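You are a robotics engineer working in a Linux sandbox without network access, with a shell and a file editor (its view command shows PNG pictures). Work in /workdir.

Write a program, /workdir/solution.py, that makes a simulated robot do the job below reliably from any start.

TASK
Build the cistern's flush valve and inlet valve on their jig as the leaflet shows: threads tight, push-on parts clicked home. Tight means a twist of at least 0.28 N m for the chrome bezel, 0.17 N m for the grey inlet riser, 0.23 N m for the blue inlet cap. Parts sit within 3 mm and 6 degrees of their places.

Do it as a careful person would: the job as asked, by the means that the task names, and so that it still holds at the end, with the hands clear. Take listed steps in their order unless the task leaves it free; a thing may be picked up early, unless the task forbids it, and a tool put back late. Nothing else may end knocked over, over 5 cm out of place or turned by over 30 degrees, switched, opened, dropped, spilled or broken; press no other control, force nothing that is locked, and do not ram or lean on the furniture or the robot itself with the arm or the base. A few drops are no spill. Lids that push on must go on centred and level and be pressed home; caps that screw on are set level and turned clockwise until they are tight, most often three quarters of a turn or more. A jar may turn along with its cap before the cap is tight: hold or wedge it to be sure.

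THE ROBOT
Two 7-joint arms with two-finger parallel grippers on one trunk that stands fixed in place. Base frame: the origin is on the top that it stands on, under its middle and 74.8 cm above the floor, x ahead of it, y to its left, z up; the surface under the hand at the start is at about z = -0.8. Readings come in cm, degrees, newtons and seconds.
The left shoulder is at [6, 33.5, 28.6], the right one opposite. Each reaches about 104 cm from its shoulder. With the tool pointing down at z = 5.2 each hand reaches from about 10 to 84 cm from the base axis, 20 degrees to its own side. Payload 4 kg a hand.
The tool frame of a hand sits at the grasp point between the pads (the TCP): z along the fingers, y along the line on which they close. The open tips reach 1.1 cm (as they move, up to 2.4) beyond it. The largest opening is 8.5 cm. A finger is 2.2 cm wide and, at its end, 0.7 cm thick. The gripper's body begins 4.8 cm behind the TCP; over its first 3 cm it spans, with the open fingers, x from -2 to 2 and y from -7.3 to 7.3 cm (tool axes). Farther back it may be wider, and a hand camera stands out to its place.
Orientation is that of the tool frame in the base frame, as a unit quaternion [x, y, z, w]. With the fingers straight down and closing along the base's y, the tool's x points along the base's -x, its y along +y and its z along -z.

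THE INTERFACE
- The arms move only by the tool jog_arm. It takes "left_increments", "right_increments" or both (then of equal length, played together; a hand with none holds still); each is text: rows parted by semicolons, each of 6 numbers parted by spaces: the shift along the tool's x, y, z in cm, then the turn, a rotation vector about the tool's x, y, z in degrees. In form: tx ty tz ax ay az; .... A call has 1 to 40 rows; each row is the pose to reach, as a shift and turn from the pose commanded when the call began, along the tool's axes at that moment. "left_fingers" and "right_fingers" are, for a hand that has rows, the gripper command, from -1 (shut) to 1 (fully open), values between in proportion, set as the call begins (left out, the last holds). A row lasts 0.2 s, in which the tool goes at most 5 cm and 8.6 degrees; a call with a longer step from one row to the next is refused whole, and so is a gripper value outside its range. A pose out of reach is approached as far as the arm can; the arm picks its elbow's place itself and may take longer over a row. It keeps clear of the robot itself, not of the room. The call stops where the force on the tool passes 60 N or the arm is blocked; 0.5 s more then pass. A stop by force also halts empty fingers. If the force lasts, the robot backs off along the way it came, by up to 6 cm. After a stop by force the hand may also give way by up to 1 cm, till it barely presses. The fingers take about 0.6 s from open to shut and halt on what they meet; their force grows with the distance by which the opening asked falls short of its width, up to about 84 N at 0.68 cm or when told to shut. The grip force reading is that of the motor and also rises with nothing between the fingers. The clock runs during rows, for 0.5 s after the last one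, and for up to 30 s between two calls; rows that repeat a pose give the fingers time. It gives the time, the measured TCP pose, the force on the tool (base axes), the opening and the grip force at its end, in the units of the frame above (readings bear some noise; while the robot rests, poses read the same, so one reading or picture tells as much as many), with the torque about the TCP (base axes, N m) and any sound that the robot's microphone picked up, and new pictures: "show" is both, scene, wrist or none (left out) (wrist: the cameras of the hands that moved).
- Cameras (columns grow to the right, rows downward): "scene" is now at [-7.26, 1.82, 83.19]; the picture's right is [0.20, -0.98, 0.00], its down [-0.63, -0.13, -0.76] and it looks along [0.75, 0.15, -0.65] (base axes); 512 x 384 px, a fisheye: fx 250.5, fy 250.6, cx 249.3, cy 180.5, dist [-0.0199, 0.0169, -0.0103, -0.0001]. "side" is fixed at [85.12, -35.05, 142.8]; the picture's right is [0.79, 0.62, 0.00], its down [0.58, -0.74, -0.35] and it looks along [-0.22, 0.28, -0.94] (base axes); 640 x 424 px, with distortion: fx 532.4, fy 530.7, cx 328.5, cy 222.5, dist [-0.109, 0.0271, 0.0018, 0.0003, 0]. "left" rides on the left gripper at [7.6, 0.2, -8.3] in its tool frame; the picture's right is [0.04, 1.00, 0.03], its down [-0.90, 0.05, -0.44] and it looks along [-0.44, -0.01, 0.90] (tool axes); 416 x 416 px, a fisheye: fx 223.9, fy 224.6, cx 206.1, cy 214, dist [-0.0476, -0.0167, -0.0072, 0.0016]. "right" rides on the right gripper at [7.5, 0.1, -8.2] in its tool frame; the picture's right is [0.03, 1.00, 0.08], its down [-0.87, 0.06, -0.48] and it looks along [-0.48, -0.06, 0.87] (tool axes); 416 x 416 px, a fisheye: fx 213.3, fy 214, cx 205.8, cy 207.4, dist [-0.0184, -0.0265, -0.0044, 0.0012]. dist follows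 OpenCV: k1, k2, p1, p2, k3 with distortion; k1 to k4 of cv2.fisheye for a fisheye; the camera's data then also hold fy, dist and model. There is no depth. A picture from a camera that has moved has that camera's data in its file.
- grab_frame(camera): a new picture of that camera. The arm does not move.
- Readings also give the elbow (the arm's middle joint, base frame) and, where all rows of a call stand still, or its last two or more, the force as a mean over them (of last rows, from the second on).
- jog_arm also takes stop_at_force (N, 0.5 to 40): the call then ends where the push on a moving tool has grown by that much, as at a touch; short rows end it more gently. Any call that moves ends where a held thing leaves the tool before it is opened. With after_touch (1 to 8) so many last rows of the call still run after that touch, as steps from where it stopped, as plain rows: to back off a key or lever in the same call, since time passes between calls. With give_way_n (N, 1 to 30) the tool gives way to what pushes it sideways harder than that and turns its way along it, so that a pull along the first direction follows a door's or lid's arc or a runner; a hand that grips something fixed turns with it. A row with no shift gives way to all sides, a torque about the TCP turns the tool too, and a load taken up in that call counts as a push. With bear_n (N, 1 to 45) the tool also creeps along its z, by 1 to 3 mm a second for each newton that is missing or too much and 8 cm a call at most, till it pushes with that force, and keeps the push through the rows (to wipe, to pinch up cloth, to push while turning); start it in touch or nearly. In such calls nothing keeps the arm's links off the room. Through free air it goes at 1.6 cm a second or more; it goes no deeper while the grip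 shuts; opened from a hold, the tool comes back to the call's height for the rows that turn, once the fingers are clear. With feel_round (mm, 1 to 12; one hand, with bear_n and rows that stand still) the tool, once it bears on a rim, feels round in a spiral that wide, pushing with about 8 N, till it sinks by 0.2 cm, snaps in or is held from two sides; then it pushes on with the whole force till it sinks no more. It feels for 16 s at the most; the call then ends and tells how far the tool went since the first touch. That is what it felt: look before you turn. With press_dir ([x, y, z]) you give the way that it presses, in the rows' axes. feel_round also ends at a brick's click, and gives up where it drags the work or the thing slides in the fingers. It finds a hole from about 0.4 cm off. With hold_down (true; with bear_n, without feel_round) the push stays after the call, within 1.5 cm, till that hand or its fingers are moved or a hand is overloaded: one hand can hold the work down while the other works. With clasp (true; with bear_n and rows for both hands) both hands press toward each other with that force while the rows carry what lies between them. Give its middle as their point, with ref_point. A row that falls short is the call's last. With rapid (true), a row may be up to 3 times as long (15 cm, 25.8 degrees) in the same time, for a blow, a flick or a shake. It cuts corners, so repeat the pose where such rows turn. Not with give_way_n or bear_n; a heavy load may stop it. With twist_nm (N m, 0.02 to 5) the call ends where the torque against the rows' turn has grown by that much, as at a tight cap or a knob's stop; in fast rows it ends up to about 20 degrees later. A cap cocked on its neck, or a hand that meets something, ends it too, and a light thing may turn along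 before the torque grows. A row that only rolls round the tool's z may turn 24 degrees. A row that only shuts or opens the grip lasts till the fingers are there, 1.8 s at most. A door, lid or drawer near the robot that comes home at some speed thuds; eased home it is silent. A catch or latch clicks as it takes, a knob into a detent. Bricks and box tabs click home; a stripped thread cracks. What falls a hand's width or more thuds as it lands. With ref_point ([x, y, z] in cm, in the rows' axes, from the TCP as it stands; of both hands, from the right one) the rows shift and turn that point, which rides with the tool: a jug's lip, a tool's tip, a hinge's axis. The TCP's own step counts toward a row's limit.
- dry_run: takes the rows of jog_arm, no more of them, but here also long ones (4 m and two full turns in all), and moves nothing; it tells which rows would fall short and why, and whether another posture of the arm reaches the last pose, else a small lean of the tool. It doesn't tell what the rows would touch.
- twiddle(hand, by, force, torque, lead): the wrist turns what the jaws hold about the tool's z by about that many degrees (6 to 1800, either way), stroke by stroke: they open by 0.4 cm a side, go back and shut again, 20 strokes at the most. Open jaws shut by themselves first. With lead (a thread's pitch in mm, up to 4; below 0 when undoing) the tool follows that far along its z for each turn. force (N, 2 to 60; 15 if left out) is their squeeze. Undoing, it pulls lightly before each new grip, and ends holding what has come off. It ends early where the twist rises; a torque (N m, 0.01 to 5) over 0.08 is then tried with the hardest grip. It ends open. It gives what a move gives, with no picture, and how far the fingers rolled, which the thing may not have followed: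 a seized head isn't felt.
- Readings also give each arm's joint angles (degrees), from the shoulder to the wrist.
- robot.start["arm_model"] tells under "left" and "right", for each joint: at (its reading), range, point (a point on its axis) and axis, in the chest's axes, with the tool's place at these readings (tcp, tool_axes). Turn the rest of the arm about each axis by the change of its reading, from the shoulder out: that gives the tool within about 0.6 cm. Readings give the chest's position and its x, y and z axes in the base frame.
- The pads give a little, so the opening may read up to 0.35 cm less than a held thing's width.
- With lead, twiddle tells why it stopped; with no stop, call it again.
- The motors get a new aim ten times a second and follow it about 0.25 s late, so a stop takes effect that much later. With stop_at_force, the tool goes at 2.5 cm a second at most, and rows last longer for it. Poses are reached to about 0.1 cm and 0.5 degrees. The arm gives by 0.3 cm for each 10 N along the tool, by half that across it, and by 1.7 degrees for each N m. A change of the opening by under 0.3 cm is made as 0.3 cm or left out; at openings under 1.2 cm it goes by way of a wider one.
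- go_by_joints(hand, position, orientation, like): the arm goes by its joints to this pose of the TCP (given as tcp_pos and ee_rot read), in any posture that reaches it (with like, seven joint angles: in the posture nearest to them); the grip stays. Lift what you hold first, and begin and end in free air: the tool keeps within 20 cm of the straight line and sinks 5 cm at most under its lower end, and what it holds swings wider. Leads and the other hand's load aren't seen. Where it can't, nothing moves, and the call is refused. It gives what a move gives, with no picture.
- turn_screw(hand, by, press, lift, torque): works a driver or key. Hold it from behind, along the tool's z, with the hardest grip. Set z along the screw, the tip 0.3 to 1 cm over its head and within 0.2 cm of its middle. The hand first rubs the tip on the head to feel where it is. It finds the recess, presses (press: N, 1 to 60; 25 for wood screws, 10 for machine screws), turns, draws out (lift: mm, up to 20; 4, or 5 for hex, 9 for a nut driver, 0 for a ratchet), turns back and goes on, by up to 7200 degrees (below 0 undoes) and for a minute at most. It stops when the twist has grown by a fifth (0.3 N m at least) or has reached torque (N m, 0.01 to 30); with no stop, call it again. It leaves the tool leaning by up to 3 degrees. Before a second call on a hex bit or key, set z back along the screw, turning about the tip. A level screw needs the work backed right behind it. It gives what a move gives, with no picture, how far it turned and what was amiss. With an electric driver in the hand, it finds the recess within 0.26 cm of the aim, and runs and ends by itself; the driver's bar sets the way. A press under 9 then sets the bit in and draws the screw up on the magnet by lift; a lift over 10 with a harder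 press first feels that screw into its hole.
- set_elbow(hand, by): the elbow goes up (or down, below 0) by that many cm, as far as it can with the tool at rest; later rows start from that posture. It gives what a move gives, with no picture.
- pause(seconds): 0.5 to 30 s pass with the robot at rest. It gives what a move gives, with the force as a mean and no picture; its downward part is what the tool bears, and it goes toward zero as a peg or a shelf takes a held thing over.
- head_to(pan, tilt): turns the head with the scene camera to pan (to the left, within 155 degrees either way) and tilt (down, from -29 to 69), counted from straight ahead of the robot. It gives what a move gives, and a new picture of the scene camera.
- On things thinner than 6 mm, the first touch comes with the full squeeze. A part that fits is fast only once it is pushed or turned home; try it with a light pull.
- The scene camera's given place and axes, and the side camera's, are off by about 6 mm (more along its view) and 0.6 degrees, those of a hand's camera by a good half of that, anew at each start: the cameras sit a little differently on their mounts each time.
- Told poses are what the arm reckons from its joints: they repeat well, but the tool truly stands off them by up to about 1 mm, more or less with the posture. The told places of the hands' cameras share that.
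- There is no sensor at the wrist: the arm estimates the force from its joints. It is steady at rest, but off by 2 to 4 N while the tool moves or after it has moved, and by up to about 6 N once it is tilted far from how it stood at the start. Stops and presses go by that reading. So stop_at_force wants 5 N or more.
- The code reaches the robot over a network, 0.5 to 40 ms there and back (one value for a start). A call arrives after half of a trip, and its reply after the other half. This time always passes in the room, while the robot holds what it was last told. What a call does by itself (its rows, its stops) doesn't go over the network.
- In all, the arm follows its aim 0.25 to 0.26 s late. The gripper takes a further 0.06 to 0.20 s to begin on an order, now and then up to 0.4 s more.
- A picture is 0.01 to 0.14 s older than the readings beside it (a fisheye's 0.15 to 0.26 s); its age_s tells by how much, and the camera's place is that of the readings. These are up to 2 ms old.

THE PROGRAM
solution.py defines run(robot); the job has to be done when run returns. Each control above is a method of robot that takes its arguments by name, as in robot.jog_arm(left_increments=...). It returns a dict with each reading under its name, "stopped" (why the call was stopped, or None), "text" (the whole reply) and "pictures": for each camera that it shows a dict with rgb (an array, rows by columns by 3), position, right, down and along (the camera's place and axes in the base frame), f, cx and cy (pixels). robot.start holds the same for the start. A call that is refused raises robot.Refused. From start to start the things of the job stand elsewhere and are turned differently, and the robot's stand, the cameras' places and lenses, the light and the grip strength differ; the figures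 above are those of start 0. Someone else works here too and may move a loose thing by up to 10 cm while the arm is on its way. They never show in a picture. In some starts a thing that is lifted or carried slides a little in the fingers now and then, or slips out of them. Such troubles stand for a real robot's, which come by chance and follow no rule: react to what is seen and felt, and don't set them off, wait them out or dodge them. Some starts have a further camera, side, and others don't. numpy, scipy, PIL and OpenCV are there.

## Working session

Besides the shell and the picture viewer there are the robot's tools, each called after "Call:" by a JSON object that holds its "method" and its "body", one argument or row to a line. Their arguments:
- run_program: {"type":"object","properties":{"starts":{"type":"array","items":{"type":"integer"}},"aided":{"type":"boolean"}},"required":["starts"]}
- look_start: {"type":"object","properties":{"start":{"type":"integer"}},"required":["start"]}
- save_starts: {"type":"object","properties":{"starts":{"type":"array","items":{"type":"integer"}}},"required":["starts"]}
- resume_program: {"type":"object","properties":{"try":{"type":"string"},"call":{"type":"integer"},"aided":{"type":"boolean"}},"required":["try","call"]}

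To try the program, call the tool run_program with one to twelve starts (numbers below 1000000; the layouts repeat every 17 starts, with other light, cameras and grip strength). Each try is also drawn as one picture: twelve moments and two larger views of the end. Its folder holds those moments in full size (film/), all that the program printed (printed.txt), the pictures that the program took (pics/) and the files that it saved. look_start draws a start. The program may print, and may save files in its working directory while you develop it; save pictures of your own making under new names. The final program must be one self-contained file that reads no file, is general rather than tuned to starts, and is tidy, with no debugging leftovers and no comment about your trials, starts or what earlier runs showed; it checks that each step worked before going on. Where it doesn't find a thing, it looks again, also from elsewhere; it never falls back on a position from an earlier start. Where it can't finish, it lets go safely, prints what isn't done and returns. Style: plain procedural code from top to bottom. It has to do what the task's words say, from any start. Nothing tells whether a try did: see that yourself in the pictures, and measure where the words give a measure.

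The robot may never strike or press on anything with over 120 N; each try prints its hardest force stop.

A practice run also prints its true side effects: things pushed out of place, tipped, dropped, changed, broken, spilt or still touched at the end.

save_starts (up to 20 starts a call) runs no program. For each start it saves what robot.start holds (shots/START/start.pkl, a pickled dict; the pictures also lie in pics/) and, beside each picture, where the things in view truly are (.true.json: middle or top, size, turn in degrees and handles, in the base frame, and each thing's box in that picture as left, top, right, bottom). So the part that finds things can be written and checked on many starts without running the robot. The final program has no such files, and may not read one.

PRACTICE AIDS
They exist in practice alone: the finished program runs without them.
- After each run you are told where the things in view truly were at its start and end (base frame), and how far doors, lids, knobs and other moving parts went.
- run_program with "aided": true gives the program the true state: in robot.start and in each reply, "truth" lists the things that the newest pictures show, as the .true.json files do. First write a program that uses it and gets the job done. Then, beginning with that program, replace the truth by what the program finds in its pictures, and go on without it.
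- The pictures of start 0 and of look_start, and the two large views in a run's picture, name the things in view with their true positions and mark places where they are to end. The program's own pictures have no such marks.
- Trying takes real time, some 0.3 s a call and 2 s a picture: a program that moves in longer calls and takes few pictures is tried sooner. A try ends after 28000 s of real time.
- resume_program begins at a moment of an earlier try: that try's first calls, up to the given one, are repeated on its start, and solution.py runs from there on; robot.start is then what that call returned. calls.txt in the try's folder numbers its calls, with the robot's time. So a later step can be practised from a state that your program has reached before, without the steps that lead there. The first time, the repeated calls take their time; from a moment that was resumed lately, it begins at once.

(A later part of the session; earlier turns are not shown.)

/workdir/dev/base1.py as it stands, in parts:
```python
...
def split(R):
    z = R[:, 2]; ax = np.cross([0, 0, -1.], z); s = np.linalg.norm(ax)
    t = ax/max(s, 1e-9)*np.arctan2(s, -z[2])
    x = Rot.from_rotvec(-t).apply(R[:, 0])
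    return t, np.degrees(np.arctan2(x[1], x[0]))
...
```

```bash
cd /workdir/dev; cat p6_plan.py p7_handle.py
```

```text
# ---------------------------------------------------------------- planning grips

# The leaflet's steps in their order: each part's boss, and the height of its foot once it is home.
HOMES = {
    "gasket": (FLUSH_X, 3.4), "seat": (FLUSH_X, 1.32), "seal": (FLUSH_X, 5.15), "tube": (FLUSH_X, 4.3),
    "float": (FLUSH_X, 6.2), "tower": (FLUSH_X, 5.15), "bezel": (FLUSH_X, 15.55), "ring": (FLUSH_X, 17.2),
    "button": (FLUSH_X, 14.65), "riser": (INLET_X, 2.05), "cup": (INLET_X, 8.42), "filter": (INLET_X, 13.45),
    "diaphragm": (INLET_X, 16.15), "cap": (INLET_X, 14.15),
}

# The radius at which a part is gripped, the height of the finger tips in a grip along its axis, the height of
# the pads' middle in any other grip, and by how much the opening asked falls short of its width.
# The limp gasket is not squeezed, but taken from within on the backs of the opening fingers.
GRIPS = {
    "gasket": (1.6, 0, 0.4, 0), "seat": (2.9, 3.05, 3.4, 1), "seal": (1.97, 0, 0.4, 0.3),
    "tube": (0.95, 6.0, 5.8, 1), "float": (2.1, 2.3, 2.0, 1), "tower": (2.9, 6.8, 6.8, 1),
    "bezel": (2.7, 0.6, 1.75, 1), "ring": (2.25, 0.7, 1.0, 1), "button": (1.0, 3.4, 3.75, 1),
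    "riser": (1.0, 10.5, 9.0, 1), "cup": (2.6, 1.5, 2.2, 1), "filter": (1.0, 1.9, 2.25, 1),
    "diaphragm": (1.0, 0, 0.45, 0.3), "cap": (1.7, 1.0, 1.8, 1),
}

LIMP = ("gasket", "seal")
RUBBER = LIMP + ("diaphragm",)
FLAT = ("seal", "bezel", "ring", "diaphragm")

# The least gap that the hand keeps from other things: as a rule, and where there is no other way.
ROOM, NO_ROOM = 0.15, -0.05


def home_of(name):
    boss, height = HOMES[name]
    return {"foot": from_body(world["jig"], [boss, 0, height]), "axis": UP}


def loose_parts():
    return [name for name in world["parts"] if name not in world["mounted"]]


def heights_of(name, part):
    """The heights of the part's lowest and highest points."""
    rings, axis = shape(name), part["axis"]
    centres, spread = part["foot"][2] + rings[:, :2] * axis[2], rings[:, 3:] * np.hypot(axis[0], axis[1])
    return (centres - spread).min(), (centres + spread).max()


def in_tool(part, position, axes):
    return {"foot": (part["foot"] - position) @ axes, "axis": part["axis"] @ axes}


def grip_positions(name, part, axes):
    """Where the TCP can grip the part with the tool in these axes, each with the part's width there.

    The pads' lowest corners stay just clear of the ground. A lying part may also be taken shallower or by its stem.
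    """
    radius, tips, middle = np.array(GRIPS[name][:3]) * world["scale"]
    if part["axis"] @ axes[:, 2] < -0.999:
        return [(part["foot"] + (tips + tip_reach(2 * radius)) * part["axis"], 2 * radius)]
    holds, found = [(radius, middle, 9.0)], []
    floor = heights_of(name, part)[0] + (0.0 if name in RUBBER else 0.17)
    if abs(part["axis"][2]) < 0.9:
        _, high, _, stem = shape(name)[0]
        holds += [(stem, 0.4 * high, 9.0)] * (name in ("button", "filter")) + [(radius, middle, 0.3)]
    for radius, along, deepest in holds:
        touch = part["foot"] + along * part["axis"]
        bite = min(deepest, touch[2] - floor - (radius + 1.15) * abs(axes[2, 1]))
        across = min(1.1, bite / ((1 if name == "seal" else 2) * abs(axes[2, 0]) + 1e-6))
        depth = min(1.3, (bite - across * abs(axes[2, 0])) / -axes[2, 2])
        if bite > 0.25:
            offset = [np.sign(axes[2, 0]) * (1.1 - across), 0, depth - tip_reach(2 * radius)]
            found.append((touch + axes @ offset, 2 * radius))
    return found


def stroke(hand, position, axes, rise, load, solids):
    """A straight way down to a pose, with the fingers as far off the load as there is room.

    Its score grows with the room, and falls with lean, awkward joints and likeness to postures that led to trouble.
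    None if it cannot be gone.
    """
    low = inverse(hand, position, axes)
    high = None if low is None else inverse(hand, position + rise * UP, axes)
    if high is None or np.abs(high - low).max() > 20 + 3 * rise:
        return None
    limbs = limb_balls(hand, [low, high])
    limb_gap = min(gaps(limbs, solids).min(), over_bench(limbs)) - 1.0
    if limb_gap < world["room"]:
        return None
    solids = [solid for solid in solids if np.linalg.norm(solid[0] - position) < 32 + np.linalg.norm(solid[2])]
    spots, best = position + np.outer(np.linspace(0, rise, int(rise) + 2), UP), None
    width = load["width"]
    for side in (-0.85,) if load["name"] == "gasket" else (0.9, 0.4):
        balls = placed(np.vstack([hand_balls(width), hand_balls(width + 2 * side)]), spots, axes)
        gap = min(gaps(balls, solids).min(), limb_gap, over_bench(balls[balls[:, 3] > 1]))
        score = min(gap, 0.4) + min(gap, 1.0) + 0.1 * min(gap, 4.0) + 0.6 * side - 3 * axes[2, 2] - (low[6] / 220) ** 4
        score -= 0.5 * np.exp(-(low[5] / 20) ** 2) + 0.5 * np.exp(-(high[3] / 35) ** 2)
        score -= 0.8 * sum(np.abs(high - posture).max() < 25 for posture in world["shunned"])
        if gap >= world["room"] and over_bench(balls) > -0.1 and (best is None or score > best["score"]):
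            best = {"hand": hand, "position": position, "axes": axes, "rise": rise, "width": width + 2 * side,
                    "joints": low, "score": score}
        if gap > 0.7:
            break
    return best


def ways_to_hold(load, tilt):
    """Tool axes all round the vertical that hold the load with its axis so far from upright."""
    now = tool_axes(0) @ load["axis"]
    wanted = level(bearing(now)) * np.sin(np.radians(tilt)) + UP * np.cos(np.radians(tilt))
    return about("z", np.arange(0, 360, 15)) @ swing(now, wanted) @ tool_axes(0)


def entry_height(name):
    """How far above its home the part's foot is level with the top of all that is built on its boss before it."""
    boss, home = HOMES[name]
    earlier = list(HOMES)[:list(HOMES).index(name)]
    tops = [HOMES[n][1] + RINGS[n][-1][1] for n in earlier if HOMES[n][0] == boss]
    return (max(tops + [ring[3] for ring in JIG["rings"] if ring[0] == boss]) - home) * world["scale"]


def plan_mounting(hand, load):
    """The best stroke that takes the load down to its home, or None."""
    name = load["name"]
    foot = home_of(name)["foot"]
    solids = [solid for solid in obstacles(hand, [name]) if np.linalg.norm((solid[0] - foot)[:2]) > 1]
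    strokes = [stroke(hand, foot - axes @ load["foot"], axes, entry_height(name) + 2.0, load, solids)
               for axes in ways_to_hold(load, 0)]
    return max(filter(None, strokes), key=score_of, default=None)


def free_spots(name):
    """The roomiest spots of the bench that both hands reach from above."""
    grid = plane_grid((35, 0), 30, 1.0, world["bench"] + 1.0)
    balls = np.c_[grid.reshape(-1, 3), np.zeros(grid.size // 3)]
    bosses = [from_body(world["jig"], [x, 0, 0]) for x in (FLUSH_X, INLET_X)]
    solids = obstacles("left", [name]) + [drum(boss, boss + UP, 7.0) for boss in bosses]
    room = np.min([gaps(balls + [0, 0, up, 0], solids) for up in (0, 2.5)], axis=(0, 1)).reshape(grid.shape[:2])
    room = np.minimum(room, within_bench(grid) - 5)
    out = np.array([np.linalg.norm((grid - arm["shoulder"])[..., :2], axis=2) for arm in world["arms"].values()])
    score = (np.minimum(room, 9) + 0.1 * room - out.max(axis=0) / 30) * (out.min(axis=0) > 26) * (out.max(axis=0) < 66)
    return [grid[peak].astype(float) for peak in peaks(score * (room > 4), 3, 5)]


def plan_setting_down(hand, load, tilt, spots):
    """The best stroke that sets the load down at this tilt on the first spot that allows it, or None.

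    If the pads stand out below a lying load, it is let go just above the bench.
    """
    name = load["name"]
    solids = obstacles(hand, [name])
    for above, spot in itertools.product([0.0] + [0.7] * (tilt > 45), spots):
        strokes = [stroke(hand, resting(name, spot, axes @ load["axis"]) - axes @ load["foot"] + above * UP,
                          axes, 7.0, load, solids) for axes in ways_to_hold(load, tilt) if axes[2, 2] < -0.25]
        if any(strokes):
            return dict(max(filter(None, strokes), key=score_of), spot=spot)
    return None


def grips(name, leans, rolls=(0,)):
    """The strokes with these leans that grip a loose part, the best first."""
    part, found = world["parts"][name], []
    standing = abs(part["axis"][2]) > 0.9
    headings = range(0, 360, 10) if standing else bearing(part["axis"]) + np.array([0, 180])
    low, high = heights_of(name, part)
    for hand in HANDS:
        solids = obstacles(hand, [name])
        for heading, lean, roll in itertools.product(headings, leans, [0] if standing else rolls):
            axes = turned(roll * part["axis"]) @ tool_axes(heading, lean)
            for rank, (position, width) in enumerate(grip_positions(name, part, axes)):
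                load = dict(in_tool(part, position, axes), name=name, width=width)
                grip = stroke(hand, position, axes, 3.0 + min(high - low, 4.5), load, solids)
                if grip:
                    found.append(dict(grip, load=load, score=grip["score"] - abs(roll) / 30 - 0.7 * rank))
                    break
    return sorted(found, key=score_of, reverse=True)


def plan_direct(name):
    """The best grip from straight above with which the part can go on to its home, or None."""
    if world["parts"][name]["axis"][2] < 0.9:
        return None
    found, plans = grips(name, [0]), []
    for hand in HANDS:
        grip = next((grip for grip in found if grip["hand"] == hand), None)
        mounting = grip and plan_mounting(hand, grip["load"])
        if mounting:
            plans.append(dict(grip, score=grip["score"] + mounting["score"]))
    return max(plans, key=score_of, default=None)


def plan_transfer(name):
    """A grip with which the part can be stood on a free spot, or failing that laid there. Or None."""
    spots = free_spots(name)
    found = name in LIMP and world["parts"][name]["axis"][2] > 0.9 and grips(name, (0, 5, -5))
    found = found or grips(name, (0, 15, 25, 35, 45, 55, 65, -15, -25, -35, -45), (0, -15, 15, -30, 30))
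    # A flat part that is let go aslant tips onto its face.
    for tilt in [0] + [25] * (name in FLAT) + ([LYING[name]] if name in LYING else []):
        plans, tried = [], set()
        for grip in found:
            kind = (grip["hand"],) + tuple(np.round(grip["load"]["axis"], 2))
            if kind not in tried and len(plans) < 4:
                tried.add(kind)
                down = plan_setting_down(grip["hand"], grip["load"], tilt, spots)
                if down:
                    plans.append(dict(grip, tilt=tilt, score=grip["score"] + down["score"]))
        if plans:
            return max(plans, key=score_of)
    return None


def parts_on(name):
    """The loose parts that stand on this one or hang over it."""
    solids = part_solids(name, world["parts"][name]["foot"], world["parts"][name]["axis"])
    drops = -np.outer(np.arange(0, 6, 0.3), UP)
    return [n for n in loose_parts() if n != name and gaps(placed(
        part_balls(n, world["parts"][n]["foot"], world["parts"][n]["axis"]), drops, np.eye(3)), solids).min() < -0.3]


def gets_hemmed_in(name):
    """Whether what is built before this part's turn will keep the hands from it."""
    present = world["parts"]
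    earlier = list(HOMES)[:list(HOMES).index(name)]
    if not any(np.linalg.norm((present[name]["foot"] - home_of(n)["foot"])[:2]) < 14 for n in earlier):
        return False
    world["parts"] = {**present, **{n: home_of(n) for n in earlier}}
    hemmed_in = not grips(name, [0])
    world["parts"] = present
    return hemmed_in


# ---------------------------------------------------------------- picking up and setting down

def held_part(hand):
    load, (position, axes) = world["held"][hand], pose_of(hand)
    return {"foot": position + axes @ load["foot"], "axis": axes @ load["axis"]}


def holding(load, part, axes):
    """The pose nearest to these axes in which the tool has the load at the part's place."""
    axes = swing(axes @ load["axis"], part["axis"]) @ axes
    return part["foot"] - axes @ load["foot"], axes


def creep(hand, height, step=0.15):
    """Goes down to this height in small steps. Returns False as soon as a light touch holds the tool up."""
    while aim_of(hand)[0][2] > height + 0.01:
        reply = shift(hand, -min(step, aim_of(hand)[0][2] - height) * UP)
        if reply["stopped"] or pose_of(hand)[0][2] > aim_of(hand)[0][2] + 0.13:
            return False
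    return True


def back_off(hand, height):
    """Goes straight up to this height. A touch shifts the arm's aim, so it is taken afresh from the readings."""
    shift(hand, (height - aim_of(hand)[0][2]) * UP, step=1.5)
    world["aims"][hand] = None


def draw_back():
    """Takes the hand straight up to where it came down from."""
    if world["retreat"]:
        hand, height = world["retreat"]
        back_off(hand, max(height, pose_of(hand)[0][2]))


def lower(hand, position, axes=None, force=7.0):
    """Goes down to a pose or until something is in the way. Returns by how much it fell short."""
    glide(hand, position, axes, step=1.0, stop_at_force=force)
    return pose_of(hand)[0][2] - position[2]


def sight(name, views):
    """The loose part's place as close views show it, starting from where it is thought to be."""
    images, screens = [likeness(view, name) for view in views], screens_for(name)
    return polish(name, rate(name, world["parts"][name], views, images, screens), views, images, screens)


def sight_load(hand, view, carried=True):
    """Measures in a picture how the load sits in the fingers. Once carried, it may have slid or turned in them.

    The gasket is pulled out of round and centres itself on the fingers.
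    """
    load, (position, axes) = world["held"][hand], pose_of(hand)
    if load["name"] == "gasket":
        load["foot"][:2] = 0.0
        return 1.0
    body, pose = body_of(load["name"]), pose_from(held_part(hand))
    pads = position + (tip_reach(load["width"]) - 0.6) * axes[:, 2]
    best = fit([view], body, pose, (0.1, 0.1, 0.02, 0.2, 0.3, 0.2, 0), frame=axes, pivot=pads)
    best_score = edge_score([view], body, best)
    slides = itertools.product((-0.5, 0, 0.5), (0, 0.5), (-7, 0, 7))
    for x, z, turn in slides if carried and load["name"] not in RUBBER else ():
        guess = (pads + axes @ [x, 0, z] + turned(turn * axes[:, 1]) @ (pose[0] - pads),
                 turned(turn * axes[:, 1]) @ pose[1], pose[2])
        guess = fit([view], body, guess, (0.3, 0.1, 0.3, 0.5, 3, 0.5, 0), frame=axes, pivot=pads,
                    reaches=(6, 4, 3, 2, 1.5))
        score = 0.72 * edge_score([view], body, guess) - 0.002 * angle_between(guess[1][:, 2], pose[1][:, 2])
        if score > best_score:
            best, best_score = guess, score
    load.update(in_tool({"foot": best[0], "axis": best[1][:, 2]}, position, axes))
    load["lost"] = load["name"] in RUBBER and best_score < 0.22
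    return best_score


def grips_load(hand):
    load = world["held"][hand]
    firm = load["name"] in RUBBER or grip_force(hand) > 5.0
    return firm and abs(opening(hand) - load["width"] + 0.15) < 0.45 and not load.get("lost")


def check_grip(hand):
    if not grips_load(hand):
        raise Trouble("the fingers do not hold the %s" % world["held"][hand]["name"])


def pick(grip):
    """Takes a part up, after a look at it from just above."""
    hand, load = grip["hand"], dict(grip["load"])
    name = world["handled"] = load["name"]
    set_fingers(hand, max(grip["width"], 3.5))
    travel(hand, grip["position"] + grip["rise"] * UP, grip["axes"])
    expected, part = world["parts"][name], sight(name, [look(hand)])
    if part["score"] < 0.25:
        raise Trouble("the %s is not where it was" % name)
    world["parts"][name] = part
    if np.linalg.norm(part["foot"] - expected["foot"]) > 1.0 or angle_between(part["axis"], expected["axis"]) > 12:
        raise Trouble("the %s lies otherwise than it seemed" % name)
    position, axes = holding(load, part, grip["axes"])
    glide(hand, position + (grip["rise"] - 2.0) * UP, axes, width=grip["width"], hold=1)
    feel_ground = name in RUBBER and part["axis"] @ axes[:, 2] < -0.999
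    if lower(hand, position + 0.15 * feel_ground * UP, axes) > 0.2:
        raise Trouble("something is in the fingers' way at the %s" % name)
    if feel_ground:
        creep(hand, position[2] - 0.9)
        part["foot"][2] = pose_of(hand)[0][2] - tip_reach(opening(hand))
        position[2] = part["foot"][2] + tip_reach(load["width"] - GRIPS[name][3]) - 0.06 * (name == "gasket")
        glide(hand, position, axes)
    set_fingers(hand, load["width"] - GRIPS[name][3])
    world["held"][hand] = dict(load, **in_tool(part, *pose_of(hand)))
    world["held"][hand]["foot"][1] = 0.0
    sight_load(hand, look(hand), carried=False)
    check_grip(hand)
    del world["parts"][name]
    shift(hand, grip["rise"] * UP, step=1.5)
    check_grip(hand)


def release(hand, width, rise):
    """Opens the fingers and goes up. The part is noted where it was let go."""
    name, part = world["held"][hand]["name"], held_part(hand)
    del world["held"][hand]
    world["parts"][name] = part
    set_fingers(hand, width)
    shift(hand, rise * UP, step=1.5)


def set_down(hand, tilt):
    """Puts the load on a free spot of the bench, its axis so far from upright."""
    load = world["held"][hand]
    name = load["name"]
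    down = plan_setting_down(hand, load, tilt, free_spots(name))
    if down is None:
        raise Trouble("there is no place for the %s" % name)
    axis = down["axes"] @ load["axis"]
    place = {"foot": resting(name, down["spot"], axis), "axis": axis}
    travel(hand, down["position"] + down["rise"] * UP, down["axes"])
    glide(hand, down["position"] + 2.0 * UP, down["axes"], step=1.5)
    sight_load(hand, look(hand))
    check_grip(hand)
    if name in LIMP:
        # A limp ring clings to a pad's edge, unless the upright fingers' tips go down past it to the bench.
        load.update(axis=-UP, foot=np.r_[load["foot"][:2], tip_reach(opening(hand)) - 0.1])
    position, axes = holding(load, place, down["axes"])
    glide(hand, position + 0.9 * UP, axes)
    lower(hand, position - 0.1 * UP, axes, 5.0)
    release(hand, down["width"], down["rise"])
    world["parts"][name] = {"foot": resting(name, place["foot"], UP), "axis": UP} if tilt < 45 else place


def hindrances(name):
    """The loose neighbours without which a hand would get at the part."""
    present, here = world["parts"], middle_of(name, world["parts"][name])
    neighbours = sorted(set(loose_parts()) - {name}, key=lambda n: np.linalg.norm(middle_of(n, present[n]) - here))[:4]
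    for count in range(1, len(neighbours) + 1):
        world["parts"] = {n: part for n, part in present.items() if n not in neighbours[:count]}
        free = plan_direct(name) or plan_transfer(name)
        world["parts"] = present
        if free:
            return neighbours[:count][::-1]
    return []


def first_transfer(names):
    return next(filter(None, (plan_transfer(name) for name in names if not parts_on(name))), None)


def put_aside(name):
    """One step toward having the part stand free: moves it to a free spot, or else what is in the way."""
    grip = None
    for room in (ROOM, NO_ROOM):
        world["room"] = room
        grip = grip or first_transfer([name] + parts_on(name)) or first_transfer(hindrances(name))
    world["room"] = ROOM
    if grip is None:
        world["handled"] = (parts_on(name) + [name])[0]
        raise Trouble("no hand can get at the %s" % world["handled"])
    pick(grip)
    set_down(grip["hand"], grip["tilt"])
```

```bash
cd /workdir/runs/055_start1049; head -5 calls.txt | cut -c1-250; ls pics | wc -l; ls pics | grep png | tail -40 | tr '\n' ' '; grep -n -i -E "sound|click|snap|pop|thud|heard" calls.txt | cut -c1-250 | head -30
```

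```text
1 1.5 s jog_arm
2 2.8 s jog_arm
3 7.1 s go_by_joints
4 11.3 s go_by_joints
5 18.6 s go_by_joints
186
317_left.png 340_left.png 347_right.png 353_right.png 359_right.png 403_right.png 410_left.png 416_left.png 428_left.png 438_left.png 444_left.png 450_left.png 498_left.png 503_left.png 524_left.png 529_left.png 535_left.png 546_left.png 551_left.png 669_left.png 673_left.png 679_left.png 691_left.png 694_left.png 699_left.png 703_left.png 709_left.png 717_left.png 728_right.png 733_right.png 738_right.png 755_right.png 760_right.png 793_right.png 828_right.png 861_right.png 896_right.png 929_right.png 964_right.png 996_right.png 
```

```bash
cd /workdir/runs/055_start1049; sed -n 660,800p calls.txt | awk '{printf "%s|%s|%s  ", $1,$2,$4} NR%8==0{print ""}'; echo; cat > /workdir/dev/sheet.py <<'E'
import sys,cv2,numpy as np
d=sys.argv[1]; names=sys.argv[2].split(','); cols=int(sys.argv[3]) if len(sys.argv)>3 else 4
crop=[int(v) for v in sys.argv[4].split(',')] if len(sys.argv)>4 else None
import glob
ims=[]
for n in names:
    f=sorted(glob.glob(f'/workdir/runs/{d}*/pics/{n}_*.png') if '_start' not in d else glob.glob(f'/workdir/runs/{d}/pics/{n}_*.png'))[0]
    im=cv2.imread(f)
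    if crop: im=im[crop[1]:crop[3],crop[0]:crop[2]]
    im=cv2.resize(im,(400,400),interpolation=cv2.INTER_CUBIC)
    cv2.putText(im,f.split('/')[-1],(5,20),0,0.6,(0,0,255),2)
    ims.append(im)
while len(ims)%cols: ims.append(ims[0]*0)
cv2.imwrite('/tmp/t.png',np.vstack([np.hstack(ims[i:i+cols]) for i in range(0,len(ims),cols)]))
E
python3 /workdir/dev/sheet.py 055_start1049 669,673,679,691,694,699,703,709,717,728,733,738,755,760,793,828
```

```text
660|989.5|go_by_joints  661|992.4|go_by_joints  662|995.2|go_by_joints  663|997.6|go_by_joints  664|998.9|jog_arm  665|999.9|pause  666|1000.0|grab_frame  667|1000.8|jog_arm  
668|1002.1|jog_arm  669|1003.4|jog_arm  670|1005.0|jog_arm  671|1006.6|jog_arm  672|1009.4|go_by_joints  673|1012.1|go_by_joints  674|1014.7|go_by_joints  675|1017.3|go_by_joints  
676|1018.3|pause  677|1018.4|grab_frame  678|1019.5|jog_arm  679|1021.0|jog_arm  680|1022.3|jog_arm  681|1023.3|pause  682|1023.4|grab_frame  683|1024.5|jog_arm  
684|1026.3|go_by_joints  685|1029.0|go_by_joints  686|1030.0|pause  687|1030.0|grab_frame  688|1031.1|jog_arm  689|1031.9|jog_arm  690|1032.6|jog_arm  691|1033.3|jog_arm  
692|1034.0|jog_arm  693|1034.8|jog_arm  694|1035.5|jog_arm  695|1036.2|jog_arm  696|1036.9|jog_arm  697|1037.7|jog_arm  698|1038.4|jog_arm  699|1039.5|jog_arm  
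700|1040.6|jog_arm  701|1041.9|jog_arm  702|1043.0|pause  703|1043.0|grab_frame  704|1043.8|jog_arm  705|1044.8|jog_arm  706|1045.6|go_by_joints  707|1046.6|pause  
708|1046.6|grab_frame  709|1047.8|jog_arm  710|1048.5|jog_arm  711|1049.2|jog_arm  712|1050.0|jog_arm  713|1050.7|jog_arm  714|1051.4|jog_arm  715|1052.1|jog_arm  
716|1052.8|jog_arm  717|1053.6|jog_arm  718|1054.3|jog_arm  719|1055.0|jog_arm  720|1055.7|jog_arm  721|1056.5|jog_arm  722|1057.2|jog_arm  723|1057.9|jog_arm  
724|1058.6|jog_arm  725|1059.3|jog_arm  726|1060.1|jog_arm  727|1060.8|jog_arm  728|1061.5|jog_arm  729|1062.7|jog_arm  730|1063.4|jog_arm  731|1064.2|jog_arm  
732|1064.9|jog_arm  733|1065.6|jog_arm  734|1066.3|jog_arm  735|1068.8|jog_arm  736|1069.5|jog_arm  737|1070.5|jog_arm  738|1072.1|jog_arm  739|1073.0|go_by_joints  
740|1074.1|pause  741|1074.1|grab_frame  742|1075.7|jog_arm  743|1077.0|jog_arm  744|1077.7|jog_arm  745|1078.4|jog_arm  746|1079.2|jog_arm  747|1079.9|jog_arm  
748|1080.6|jog_arm  749|1081.3|jog_arm  750|1082.0|jog_arm  751|1082.9|jog_arm  752|1083.6|jog_arm  753|1084.3|jog_arm  754|1085.0|jog_arm  755|1085.8|jog_arm  
756|1086.5|jog_arm  757|1087.2|jog_arm  758|1087.9|jog_arm  759|1088.7|jog_arm  760|1089.4|jog_arm  761|1090.1|jog_arm  762|1090.8|jog_arm  763|1091.5|jog_arm  
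764|1092.3|jog_arm  765|1093.0|jog_arm  766|1093.7|jog_arm  767|1094.4|jog_arm  768|1095.4|jog_arm  769|1096.9|jog_arm  770|1098.6|jog_arm  771|1099.3|jog_arm  
772|1100.6|jog_arm  773|1102.8|go_by_joints  774|1103.8|pause  775|1103.9|grab_frame  776|1105.0|jog_arm  777|1105.8|jog_arm  778|1106.5|jog_arm  779|1107.2|jog_arm  
780|1107.9|jog_arm  781|1108.7|jog_arm  782|1109.4|jog_arm  783|1110.1|jog_arm  784|1110.8|jog_arm  785|1111.5|jog_arm  786|1112.3|jog_arm  787|1113.0|jog_arm  
788|1113.7|jog_arm  789|1114.4|jog_arm  790|1115.2|jog_arm  791|1115.9|jog_arm  792|1116.6|jog_arm  793|1117.4|jog_arm  794|1118.1|jog_arm  795|1119.4|jog_arm  
796|1120.1|jog_arm  797|1120.8|jog_arm  798|1121.5|jog_arm  799|1122.2|jog_arm  800|1123.0|jog_arm  
```

View /tmp/t.png

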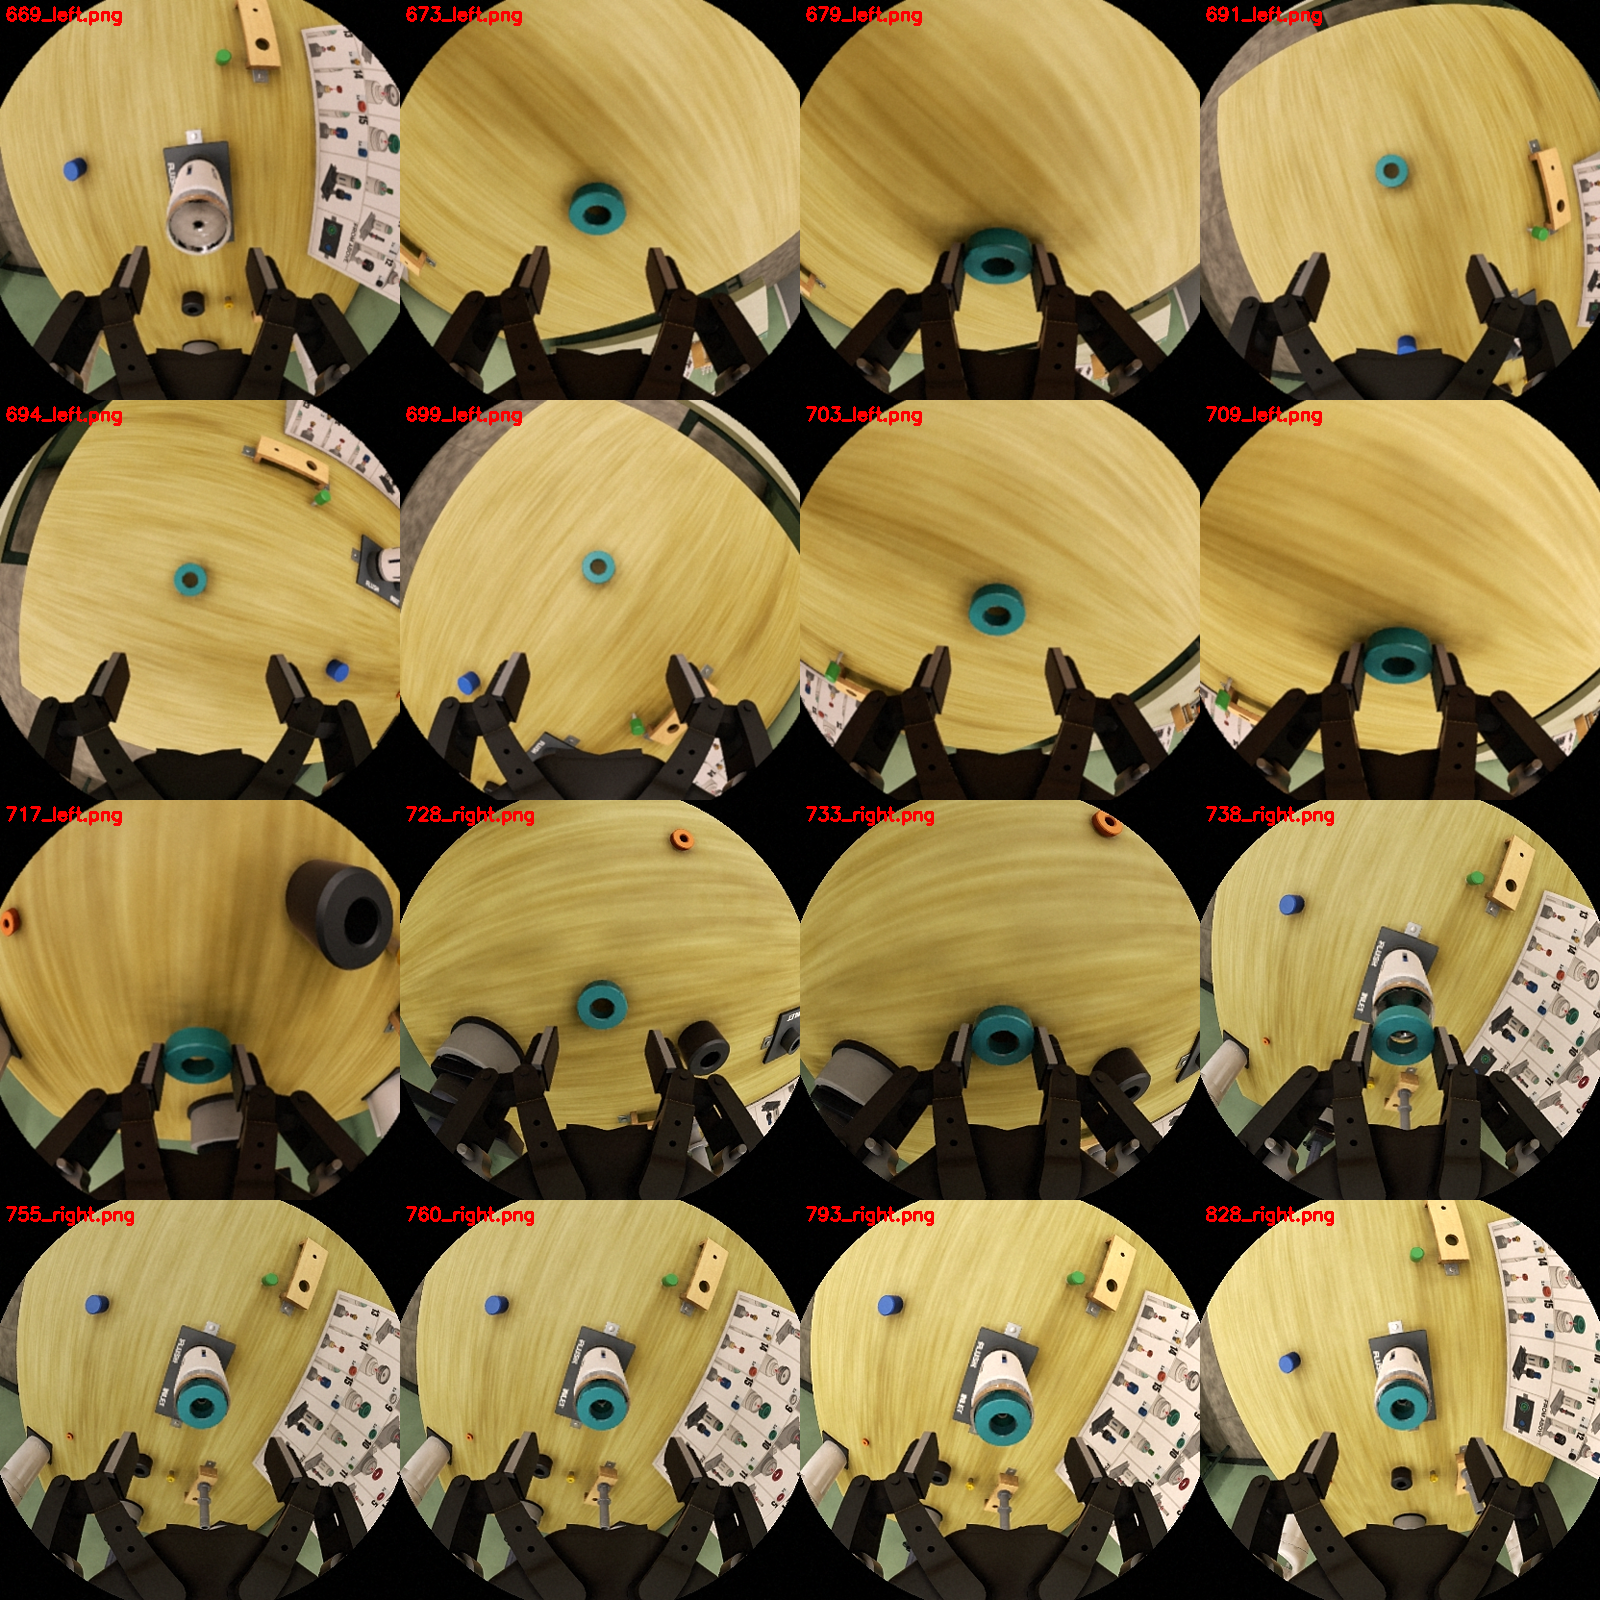

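```bash
cd /workdir/runs/055_start1049; python3 - <<'E'
import cv2,numpy as np
L=[('673_left',205,218,45),('703_left',205,218,45),('679_left',206,265,50),('709_left',206,265,50),('728_right',210,213,40),('755_right',211,205,50),('691_left',199,177,25),('694_left',198,186,25)]
ims=[]
for n,x,y,r in L:
    im=cv2.imread(f'pics/{n}.png')[y-r:y+r,x-r:x+r]
    im=(255*(im/255.)**0.7).astype(np.uint8)
    im=cv2.resize(im,(400,400),interpolation=cv2.INTER_CUBIC); cv2.putText(im,n,(5,20),0,0.6,(0,0,255),2); ims.append(im)
cv2.imwrite('/tmp/t.png',np.vstack([np.hstack(ims[:4]),np.hstack(ims[4:])]))
E
cat /workdir/dev/dbg.py; cat /workdir/dev/mkres.py; cat /workdir/dev/r5.py; cat /workdir/dev/mk.sh
```

```text
import pickle, sys, time
N=[0]
def look(h, tag=None):
    tag = tag or sys._getframe(1).f_code.co_name.replace('_','')+'-'+str(world.get('handled',''))
    wait()
    r = world['robot'].grab_frame(camera=h)
    c = dict(r['pictures'][h]); c['hand'] = h; c['tag'] = tag; c['truth'] = r.get('truth')
    c['read'] = {k: v for k, v in world['now'].items() if k not in ('pictures', 'text', 'truth')}
    c['world'] = {k: v for k, v in world.items() if k not in ('robot', 'now', 'views')}
    pickle.dump(c, open('v%03d_%s.pkl' % (N[0], tag), 'wb')); N[0] += 1
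    v=make_view(h,c); v['truth']={t['name']:t for t in (c['truth'] or [])}
    return v
snap=look
FULL={'gasket':'black base gasket','seat':'grey valve seat','seal':'red flush seal','tube':'white overflow tube','float':'blue float','tower':'white valve tower','bezel':'chrome bezel','ring':'teal ring button','button':'green centre button','riser':'grey inlet riser','cup':'black float cup','filter':'yellow inlet filter','diaphragm':'orange diaphragm','cap':'blue inlet cap'}
np.set_printoptions(precision=2,suppress=True,linewidth=170)
def tail(r): return [l for l in r['text'].split('\n') if not l.startswith(('left','right','chest','head ','clock'))]
LOG=open('log.txt','w',buffering=1)
def log(*a): builtins.print(*a,file=LOG)
LIMIT=[3200]
_note=note
def note(r):
    world['now']=r
    fr=[]; f=sys._getframe(1)
    while f and len(fr)<5:
        fr.append(f.f_code.co_name); 
        if 'hand' in f.f_locals and len(fr)<4: world['lasthand']=f.f_locals['hand']
        f=f.f_back
    h=world.get('lasthand','left'); p,R=pose_of(h); L=world['held'].get(h)
    s=''
    if L and 'put_in' in fr+[f.f_code.co_name if f else '']: s='d%s'%np.round(p+R@L['foot']-home_of(L['name'])['foot'],2)
    log('   %s t%.0f %s'%('<'.join(n for n in fr if n not in('play','shift','run','<module>','w'))[:26],r['clock'],h[0]),p,s,'F',force_on(h),'Tz%.2f'%r[h+'_ft_torque'][2],'w',opening(h),r[h+'_gripper_force'],'e%s'%np.round((p-aim_of(h)[0])*100).astype(int),'STOP' if 'as much as was asked' in (r['stopped'] or '') else (r['stopped'] or '').split('hand): ')[-1][:110],('HEARD '+str(r['heard'])) if r.get('heard') else '')
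    if r['clock']>LIMIT[0]: raise RuntimeError('dev time limit')
    if r.get('heard'): world.setdefault('sounds',[]).append(r['heard'])
    return _note(r)
def tr(v,name,part=None):
    t=v['truth'].get(FULL[name])
    if t: log('  TRUTH',name,t['centre'],'tilt',t.get('tilt'),'yaw',t.get('yaw'),t.get('foot_top_z',t.get('top_z')),'h%.2f'%((t['centre'][2]-length(name)/2-world['bench'])/world['scale']), ('err %s'%(part['foot']+part['axis']*length(name)/2-t['centre'])) if part else '')
_sight=sight
def sight(name,views):
    e=world['parts'][name]; p=_sight(name,views); log(' sight',name,p['foot']-e['foot'],p['axis'],'score %.2f'%p['score']); tr(views[0],name,p); return p
_sight_load=sight_load
def sight_load(hand,view,**k):
    L=world['held'][hand]; f,a=L['foot'].copy(),L['axis'].copy(); s=_sight_load(hand,view,**k)
    log(' load',L['name'],L['foot'],'moved',L['foot']-f,(L['axis']-a)*57,'score %.2f'%s); tr(view,L['name'],held_part(hand)); return s
import builtins
def print(*a,**k):
    log('PRINT',*a)
    if 'is in place' not in str(a[0]) and 'is tight' not in str(a[0]): builtins.print(*a,**k)
_sight_home=sight_home
def sight_home(name,view,screens):
    h=_sight_home(name,view,screens); log(' home',name,h['foot']-home_of(name)['foot'],'score %.2f'%h['score']); return h
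_at_home=at_home
def at_home(name,views,above):
    h=_at_home(name,views,above); log(' at_home',name,*([h['foot']-home_of(name)['foot'],h['axis']*57,'score %.2f'%h['score']] if h else ['NO'])); views and tr(views[0],name,h); return h
_fasten=fasten
def fasten(name):
    _fasten(name); h=world['lasthand']
    log('DONE',name,world.get('sounds'),'t%.0f'%world['now']['clock']); world['sounds']=[]
# mkres.py RUN VIEWINDEX extra files: builds solution.py with the world as it was at that view
import sys,glob,pickle,base64,zlib
run,k=sys.argv[1],int(sys.argv[2]); F=sorted(glob.glob(f'/workdir/runs/{run}/v*.pkl')); c=pickle.load(open(F[k],'rb'))
calls=[l.split()[0] for l in open(f'/workdir/runs/{run}/calls.txt') if 'grab_frame' in l][-len(F):]
src=''.join(open(f).read() for f in sorted(glob.glob('/workdir/dev/p[0-9]*.py')))+open('/workdir/dev/dbg.py').read()
src+='import base64,zlib\ndef restore(robot):\n    world.update({"aims":{},"clicks":0,"retreat":None,"next":None,"shunned":[],"posture":np.zeros(7)}); world.update(pickle.loads(zlib.decompress(base64.b64decode(%r))),robot=robot,now=robot.start)\n'%base64.b64encode(zlib.compress(pickle.dumps(c['world'])))
src+=''.join(open('/workdir/dev/'+f).read() for f in sys.argv[3:])
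open('/workdir/solution.py','w').write(src); compile(src,'s','exec'); print(F[k],'call',calls[k])
def run(robot):
    restore(robot); world['room']=ROOM; world['next']='bezel'
    world['parts']['bezel']=home_of('bezel'); world['mounted'].append('bezel'); draw_back()

    for n in ('bezel',):
        world['next']=n; persist(build_in,n); print('The bezel is in place')
cd /workdir/dev; cat p[0-9]*.py "$@" > ../solution.py; python3 -m py_compile ../solution.py && echo built $(wc -l < ../solution.py)
```

View /tmp/t.png

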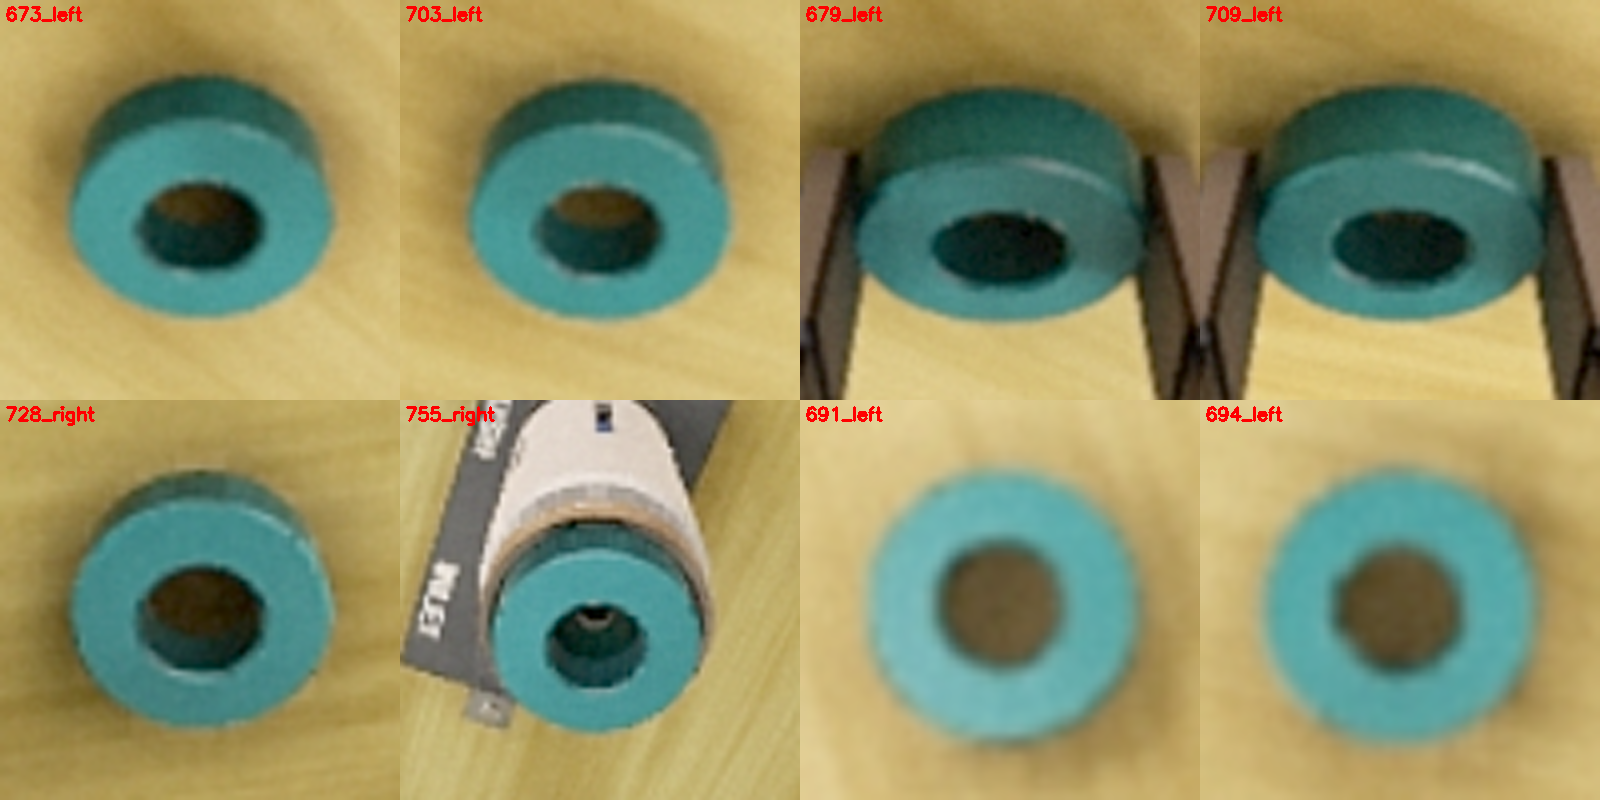

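```bash
cd /workdir/runs/055_start1044; cat printed.txt; ls pics | grep png | sed 's/.png//' | sort -n | tr '\n' ' ' | cut -c1-2500; echo; cd ../055_start1045; cat printed.txt;  ls pics | grep png | sed 's/.png//' | sort -n | tr '\n' ' ' | cut -c1-2500
```

```text
The gasket is in place.
The seat is in place.
The seal is in place.
The tube is in place.
The float is in place.
At the tower: the tower slipped out of the fingers.
At the tower: the tower is not to be seen.
At the tower: the tower is not to be seen.
At the tower: the tower is not to be seen.
At the tower: the tower is not to be seen.
At the tower: the tower is not to be seen.
At the tower: the tower is not to be seen.
At the tower: the tower is not to be seen.
Stopped: no way was found to deal with the tower. Not done: tower, bezel, ring, button, riser, cup, filter, diaphragm, cap.
000_left 000_right 000_scene 000_side 009_left 015_left 023_left 029_left 037_right 044_right 051_right 057_right 063_right 067_right 071_right 075_right 079_right 087_left 091_left 094_left 098_left 102_left 107_left 115_left 122_left 134_left 137_left 146_right 151_right 156_right 183_right 188_right 218_left 230_left 236_left 250_left 255_left 257_left 262_left 267_left 271_left 294_left 304_right 309_right 315_right 362_right 368_right 374_right 388_left 393_left 398_left 406_left 409_left 413_left 416_left 423_right 426_right 430_right 434_right 443_left 450_left 456_left 463_left 467_left 470_left 473_left 479_right 483_right 486_right 489_right 499_left 505_left 511_left 518_left 521_left 524_left 527_left 533_right 537_right 540_right 543_right 551_left 558_left 563_left 570_left 573_left 577_left 581_left 587_right 590_right 594_right 597_right 607_left 613_left 619_left 625_left 629_left 632_left 635_left 641_right 644_right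 647_right 650_right 659_left 664_left 670_left 677_left 681_left 685_left 688_left 694_right 697_right 701_right 704_right 713_left 719_left 725_left 732_left 735_left 739_left 742_left 748_right 751_right 754_right 757_right 766_left 770_left 

The gasket is in place.
The seat is in place.
The seal is in place.
The tube is in place.
At the float: the float is not where it was.
At the float: it does not sit as it should.
At the float: the float is not to be seen.
The float is in place.
The tower is in place.
The bezel is tight: it has borne 1.16 N m.
The bezel is in place.
The ring is in place.
The button is in place.
The riser is tight: it has borne 0.55 N m.
The riser is in place.
The cup is in place.
The filter is in place.
The diaphragm is in place.
The cap is tight: it has borne 0.62 N m.
The cap is in place.
000_left 000_right 000_scene 000_side 011_left 018_left 027_left 034_left 042_right 049_right 056_right 062_right 068_right 072_right 076_right 079_right 083_right 090_left 093_left 097_left 100_left 104_left 110_left 116_right 125_left 128_left 132_left 135_left 142_right 146_right 149_right 152_right 163_left 167_left 172_left 179_right 188_right 195_right 207_right 210_right 216_right 221_right 227_right 254_right 260_right 284_left 294_left 301_left 313_left 318_left 320_left 324_left 330_left 336_left 360_left 366_right 374_right 380_right 386_right 392_right 397_right 405_right 449_right 456_left 463_left 466_left 471_left 474_left 477_left 480_left 487_right 490_right 493_right 496_right 506_left 510_left 516_left 521_left 526_left 535_left 548_left 553_left 559_left 610_left 615_left 635_left 640_left 646_left 658_left 663_left 766_left 771_left 776_left 782_left 790_left 795_left 801_left 817_left 822_left 840_left 845_left 850_left 879_left 884_left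 889_left 895_left 903_left 908_left 916_left 934_left 939_left 1046_left 1050_left 1056_left 1062_left 1101_left 1108_left 1113_left 1121_left 1130_left 1135_left 1141_left 1164_left 1172_right 1177_right 1185_right 1197_left 1206_left 1212_left 1227_left 1234_left 1239_left 1245_left 1271_left 1276_left 1401_left 
```

```bash
cd /workdir/runs/055_start1044; python3 /workdir/dev/sheet.py 055_start1044 374,388,393,398,406,409,413,416; cp /tmp/t.png /tmp/t2.png; grep -n grab_frame calls.txt | awk '{print $1}' | cut -d: -f1 | tr '\n' ' ' | cut -c1-300; echo; sed -n 325,365p calls.txt | awk '{printf "%s|%s|%s  ", $1,$2,$4} NR%8==0{print ""}'; python3 /workdir/dev/sheet.py 055_start1045 260,336,360,366,392,397,405,449,456,463,466,506,510,516,521,559
```

```text
7 12 18 23 29 34 40 45 49 52 55 58 61 67 70 73 76 79 83 91 97 108 111 119 124 128 154 159 187 198 204 217 222 224 228 233 237 259 268 273 279 324 330 335 348 353 358 365 368 372 375 381 384 388 391 400 406 412 419 422 425 428 434 437 440 443 452 458 464 470 473 476 479 485 488 491 494 502 508 513 52

325|442.1|jog_arm  326|444.4|jog_arm  327|448.2|go_by_joints  328|449.0|go_by_joints  329|450.0|pause  330|450.0|grab_frame  331|451.3|jog_arm  332|454.0|jog_arm  
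333|455.1|jog_arm  334|456.1|pause  335|456.1|grab_frame  336|457.6|jog_arm  337|459.0|go_by_joints  338|461.5|go_by_joints  339|462.6|jog_arm  340|463.3|jog_arm  
341|464.2|jog_arm  342|464.9|jog_arm  343|466.0|jog_arm  344|469.0|go_by_joints  345|472.0|go_by_joints  346|479.5|go_by_joints  347|480.5|pause  348|480.5|grab_frame  
349|481.8|go_by_joints  350|489.0|go_by_joints  351|490.5|go_by_joints  352|491.5|pause  353|491.5|grab_frame  354|493.1|go_by_joints  355|500.4|go_by_joints  356|501.5|go_by_joints  
357|502.5|pause  358|502.5|grab_frame  359|507.2|jog_arm  360|508.1|jog_arm  361|509.0|jog_arm  362|510.2|go_by_joints  363|512.2|go_by_joints  364|513.2|pause  
365|513.2|grab_frame  
```

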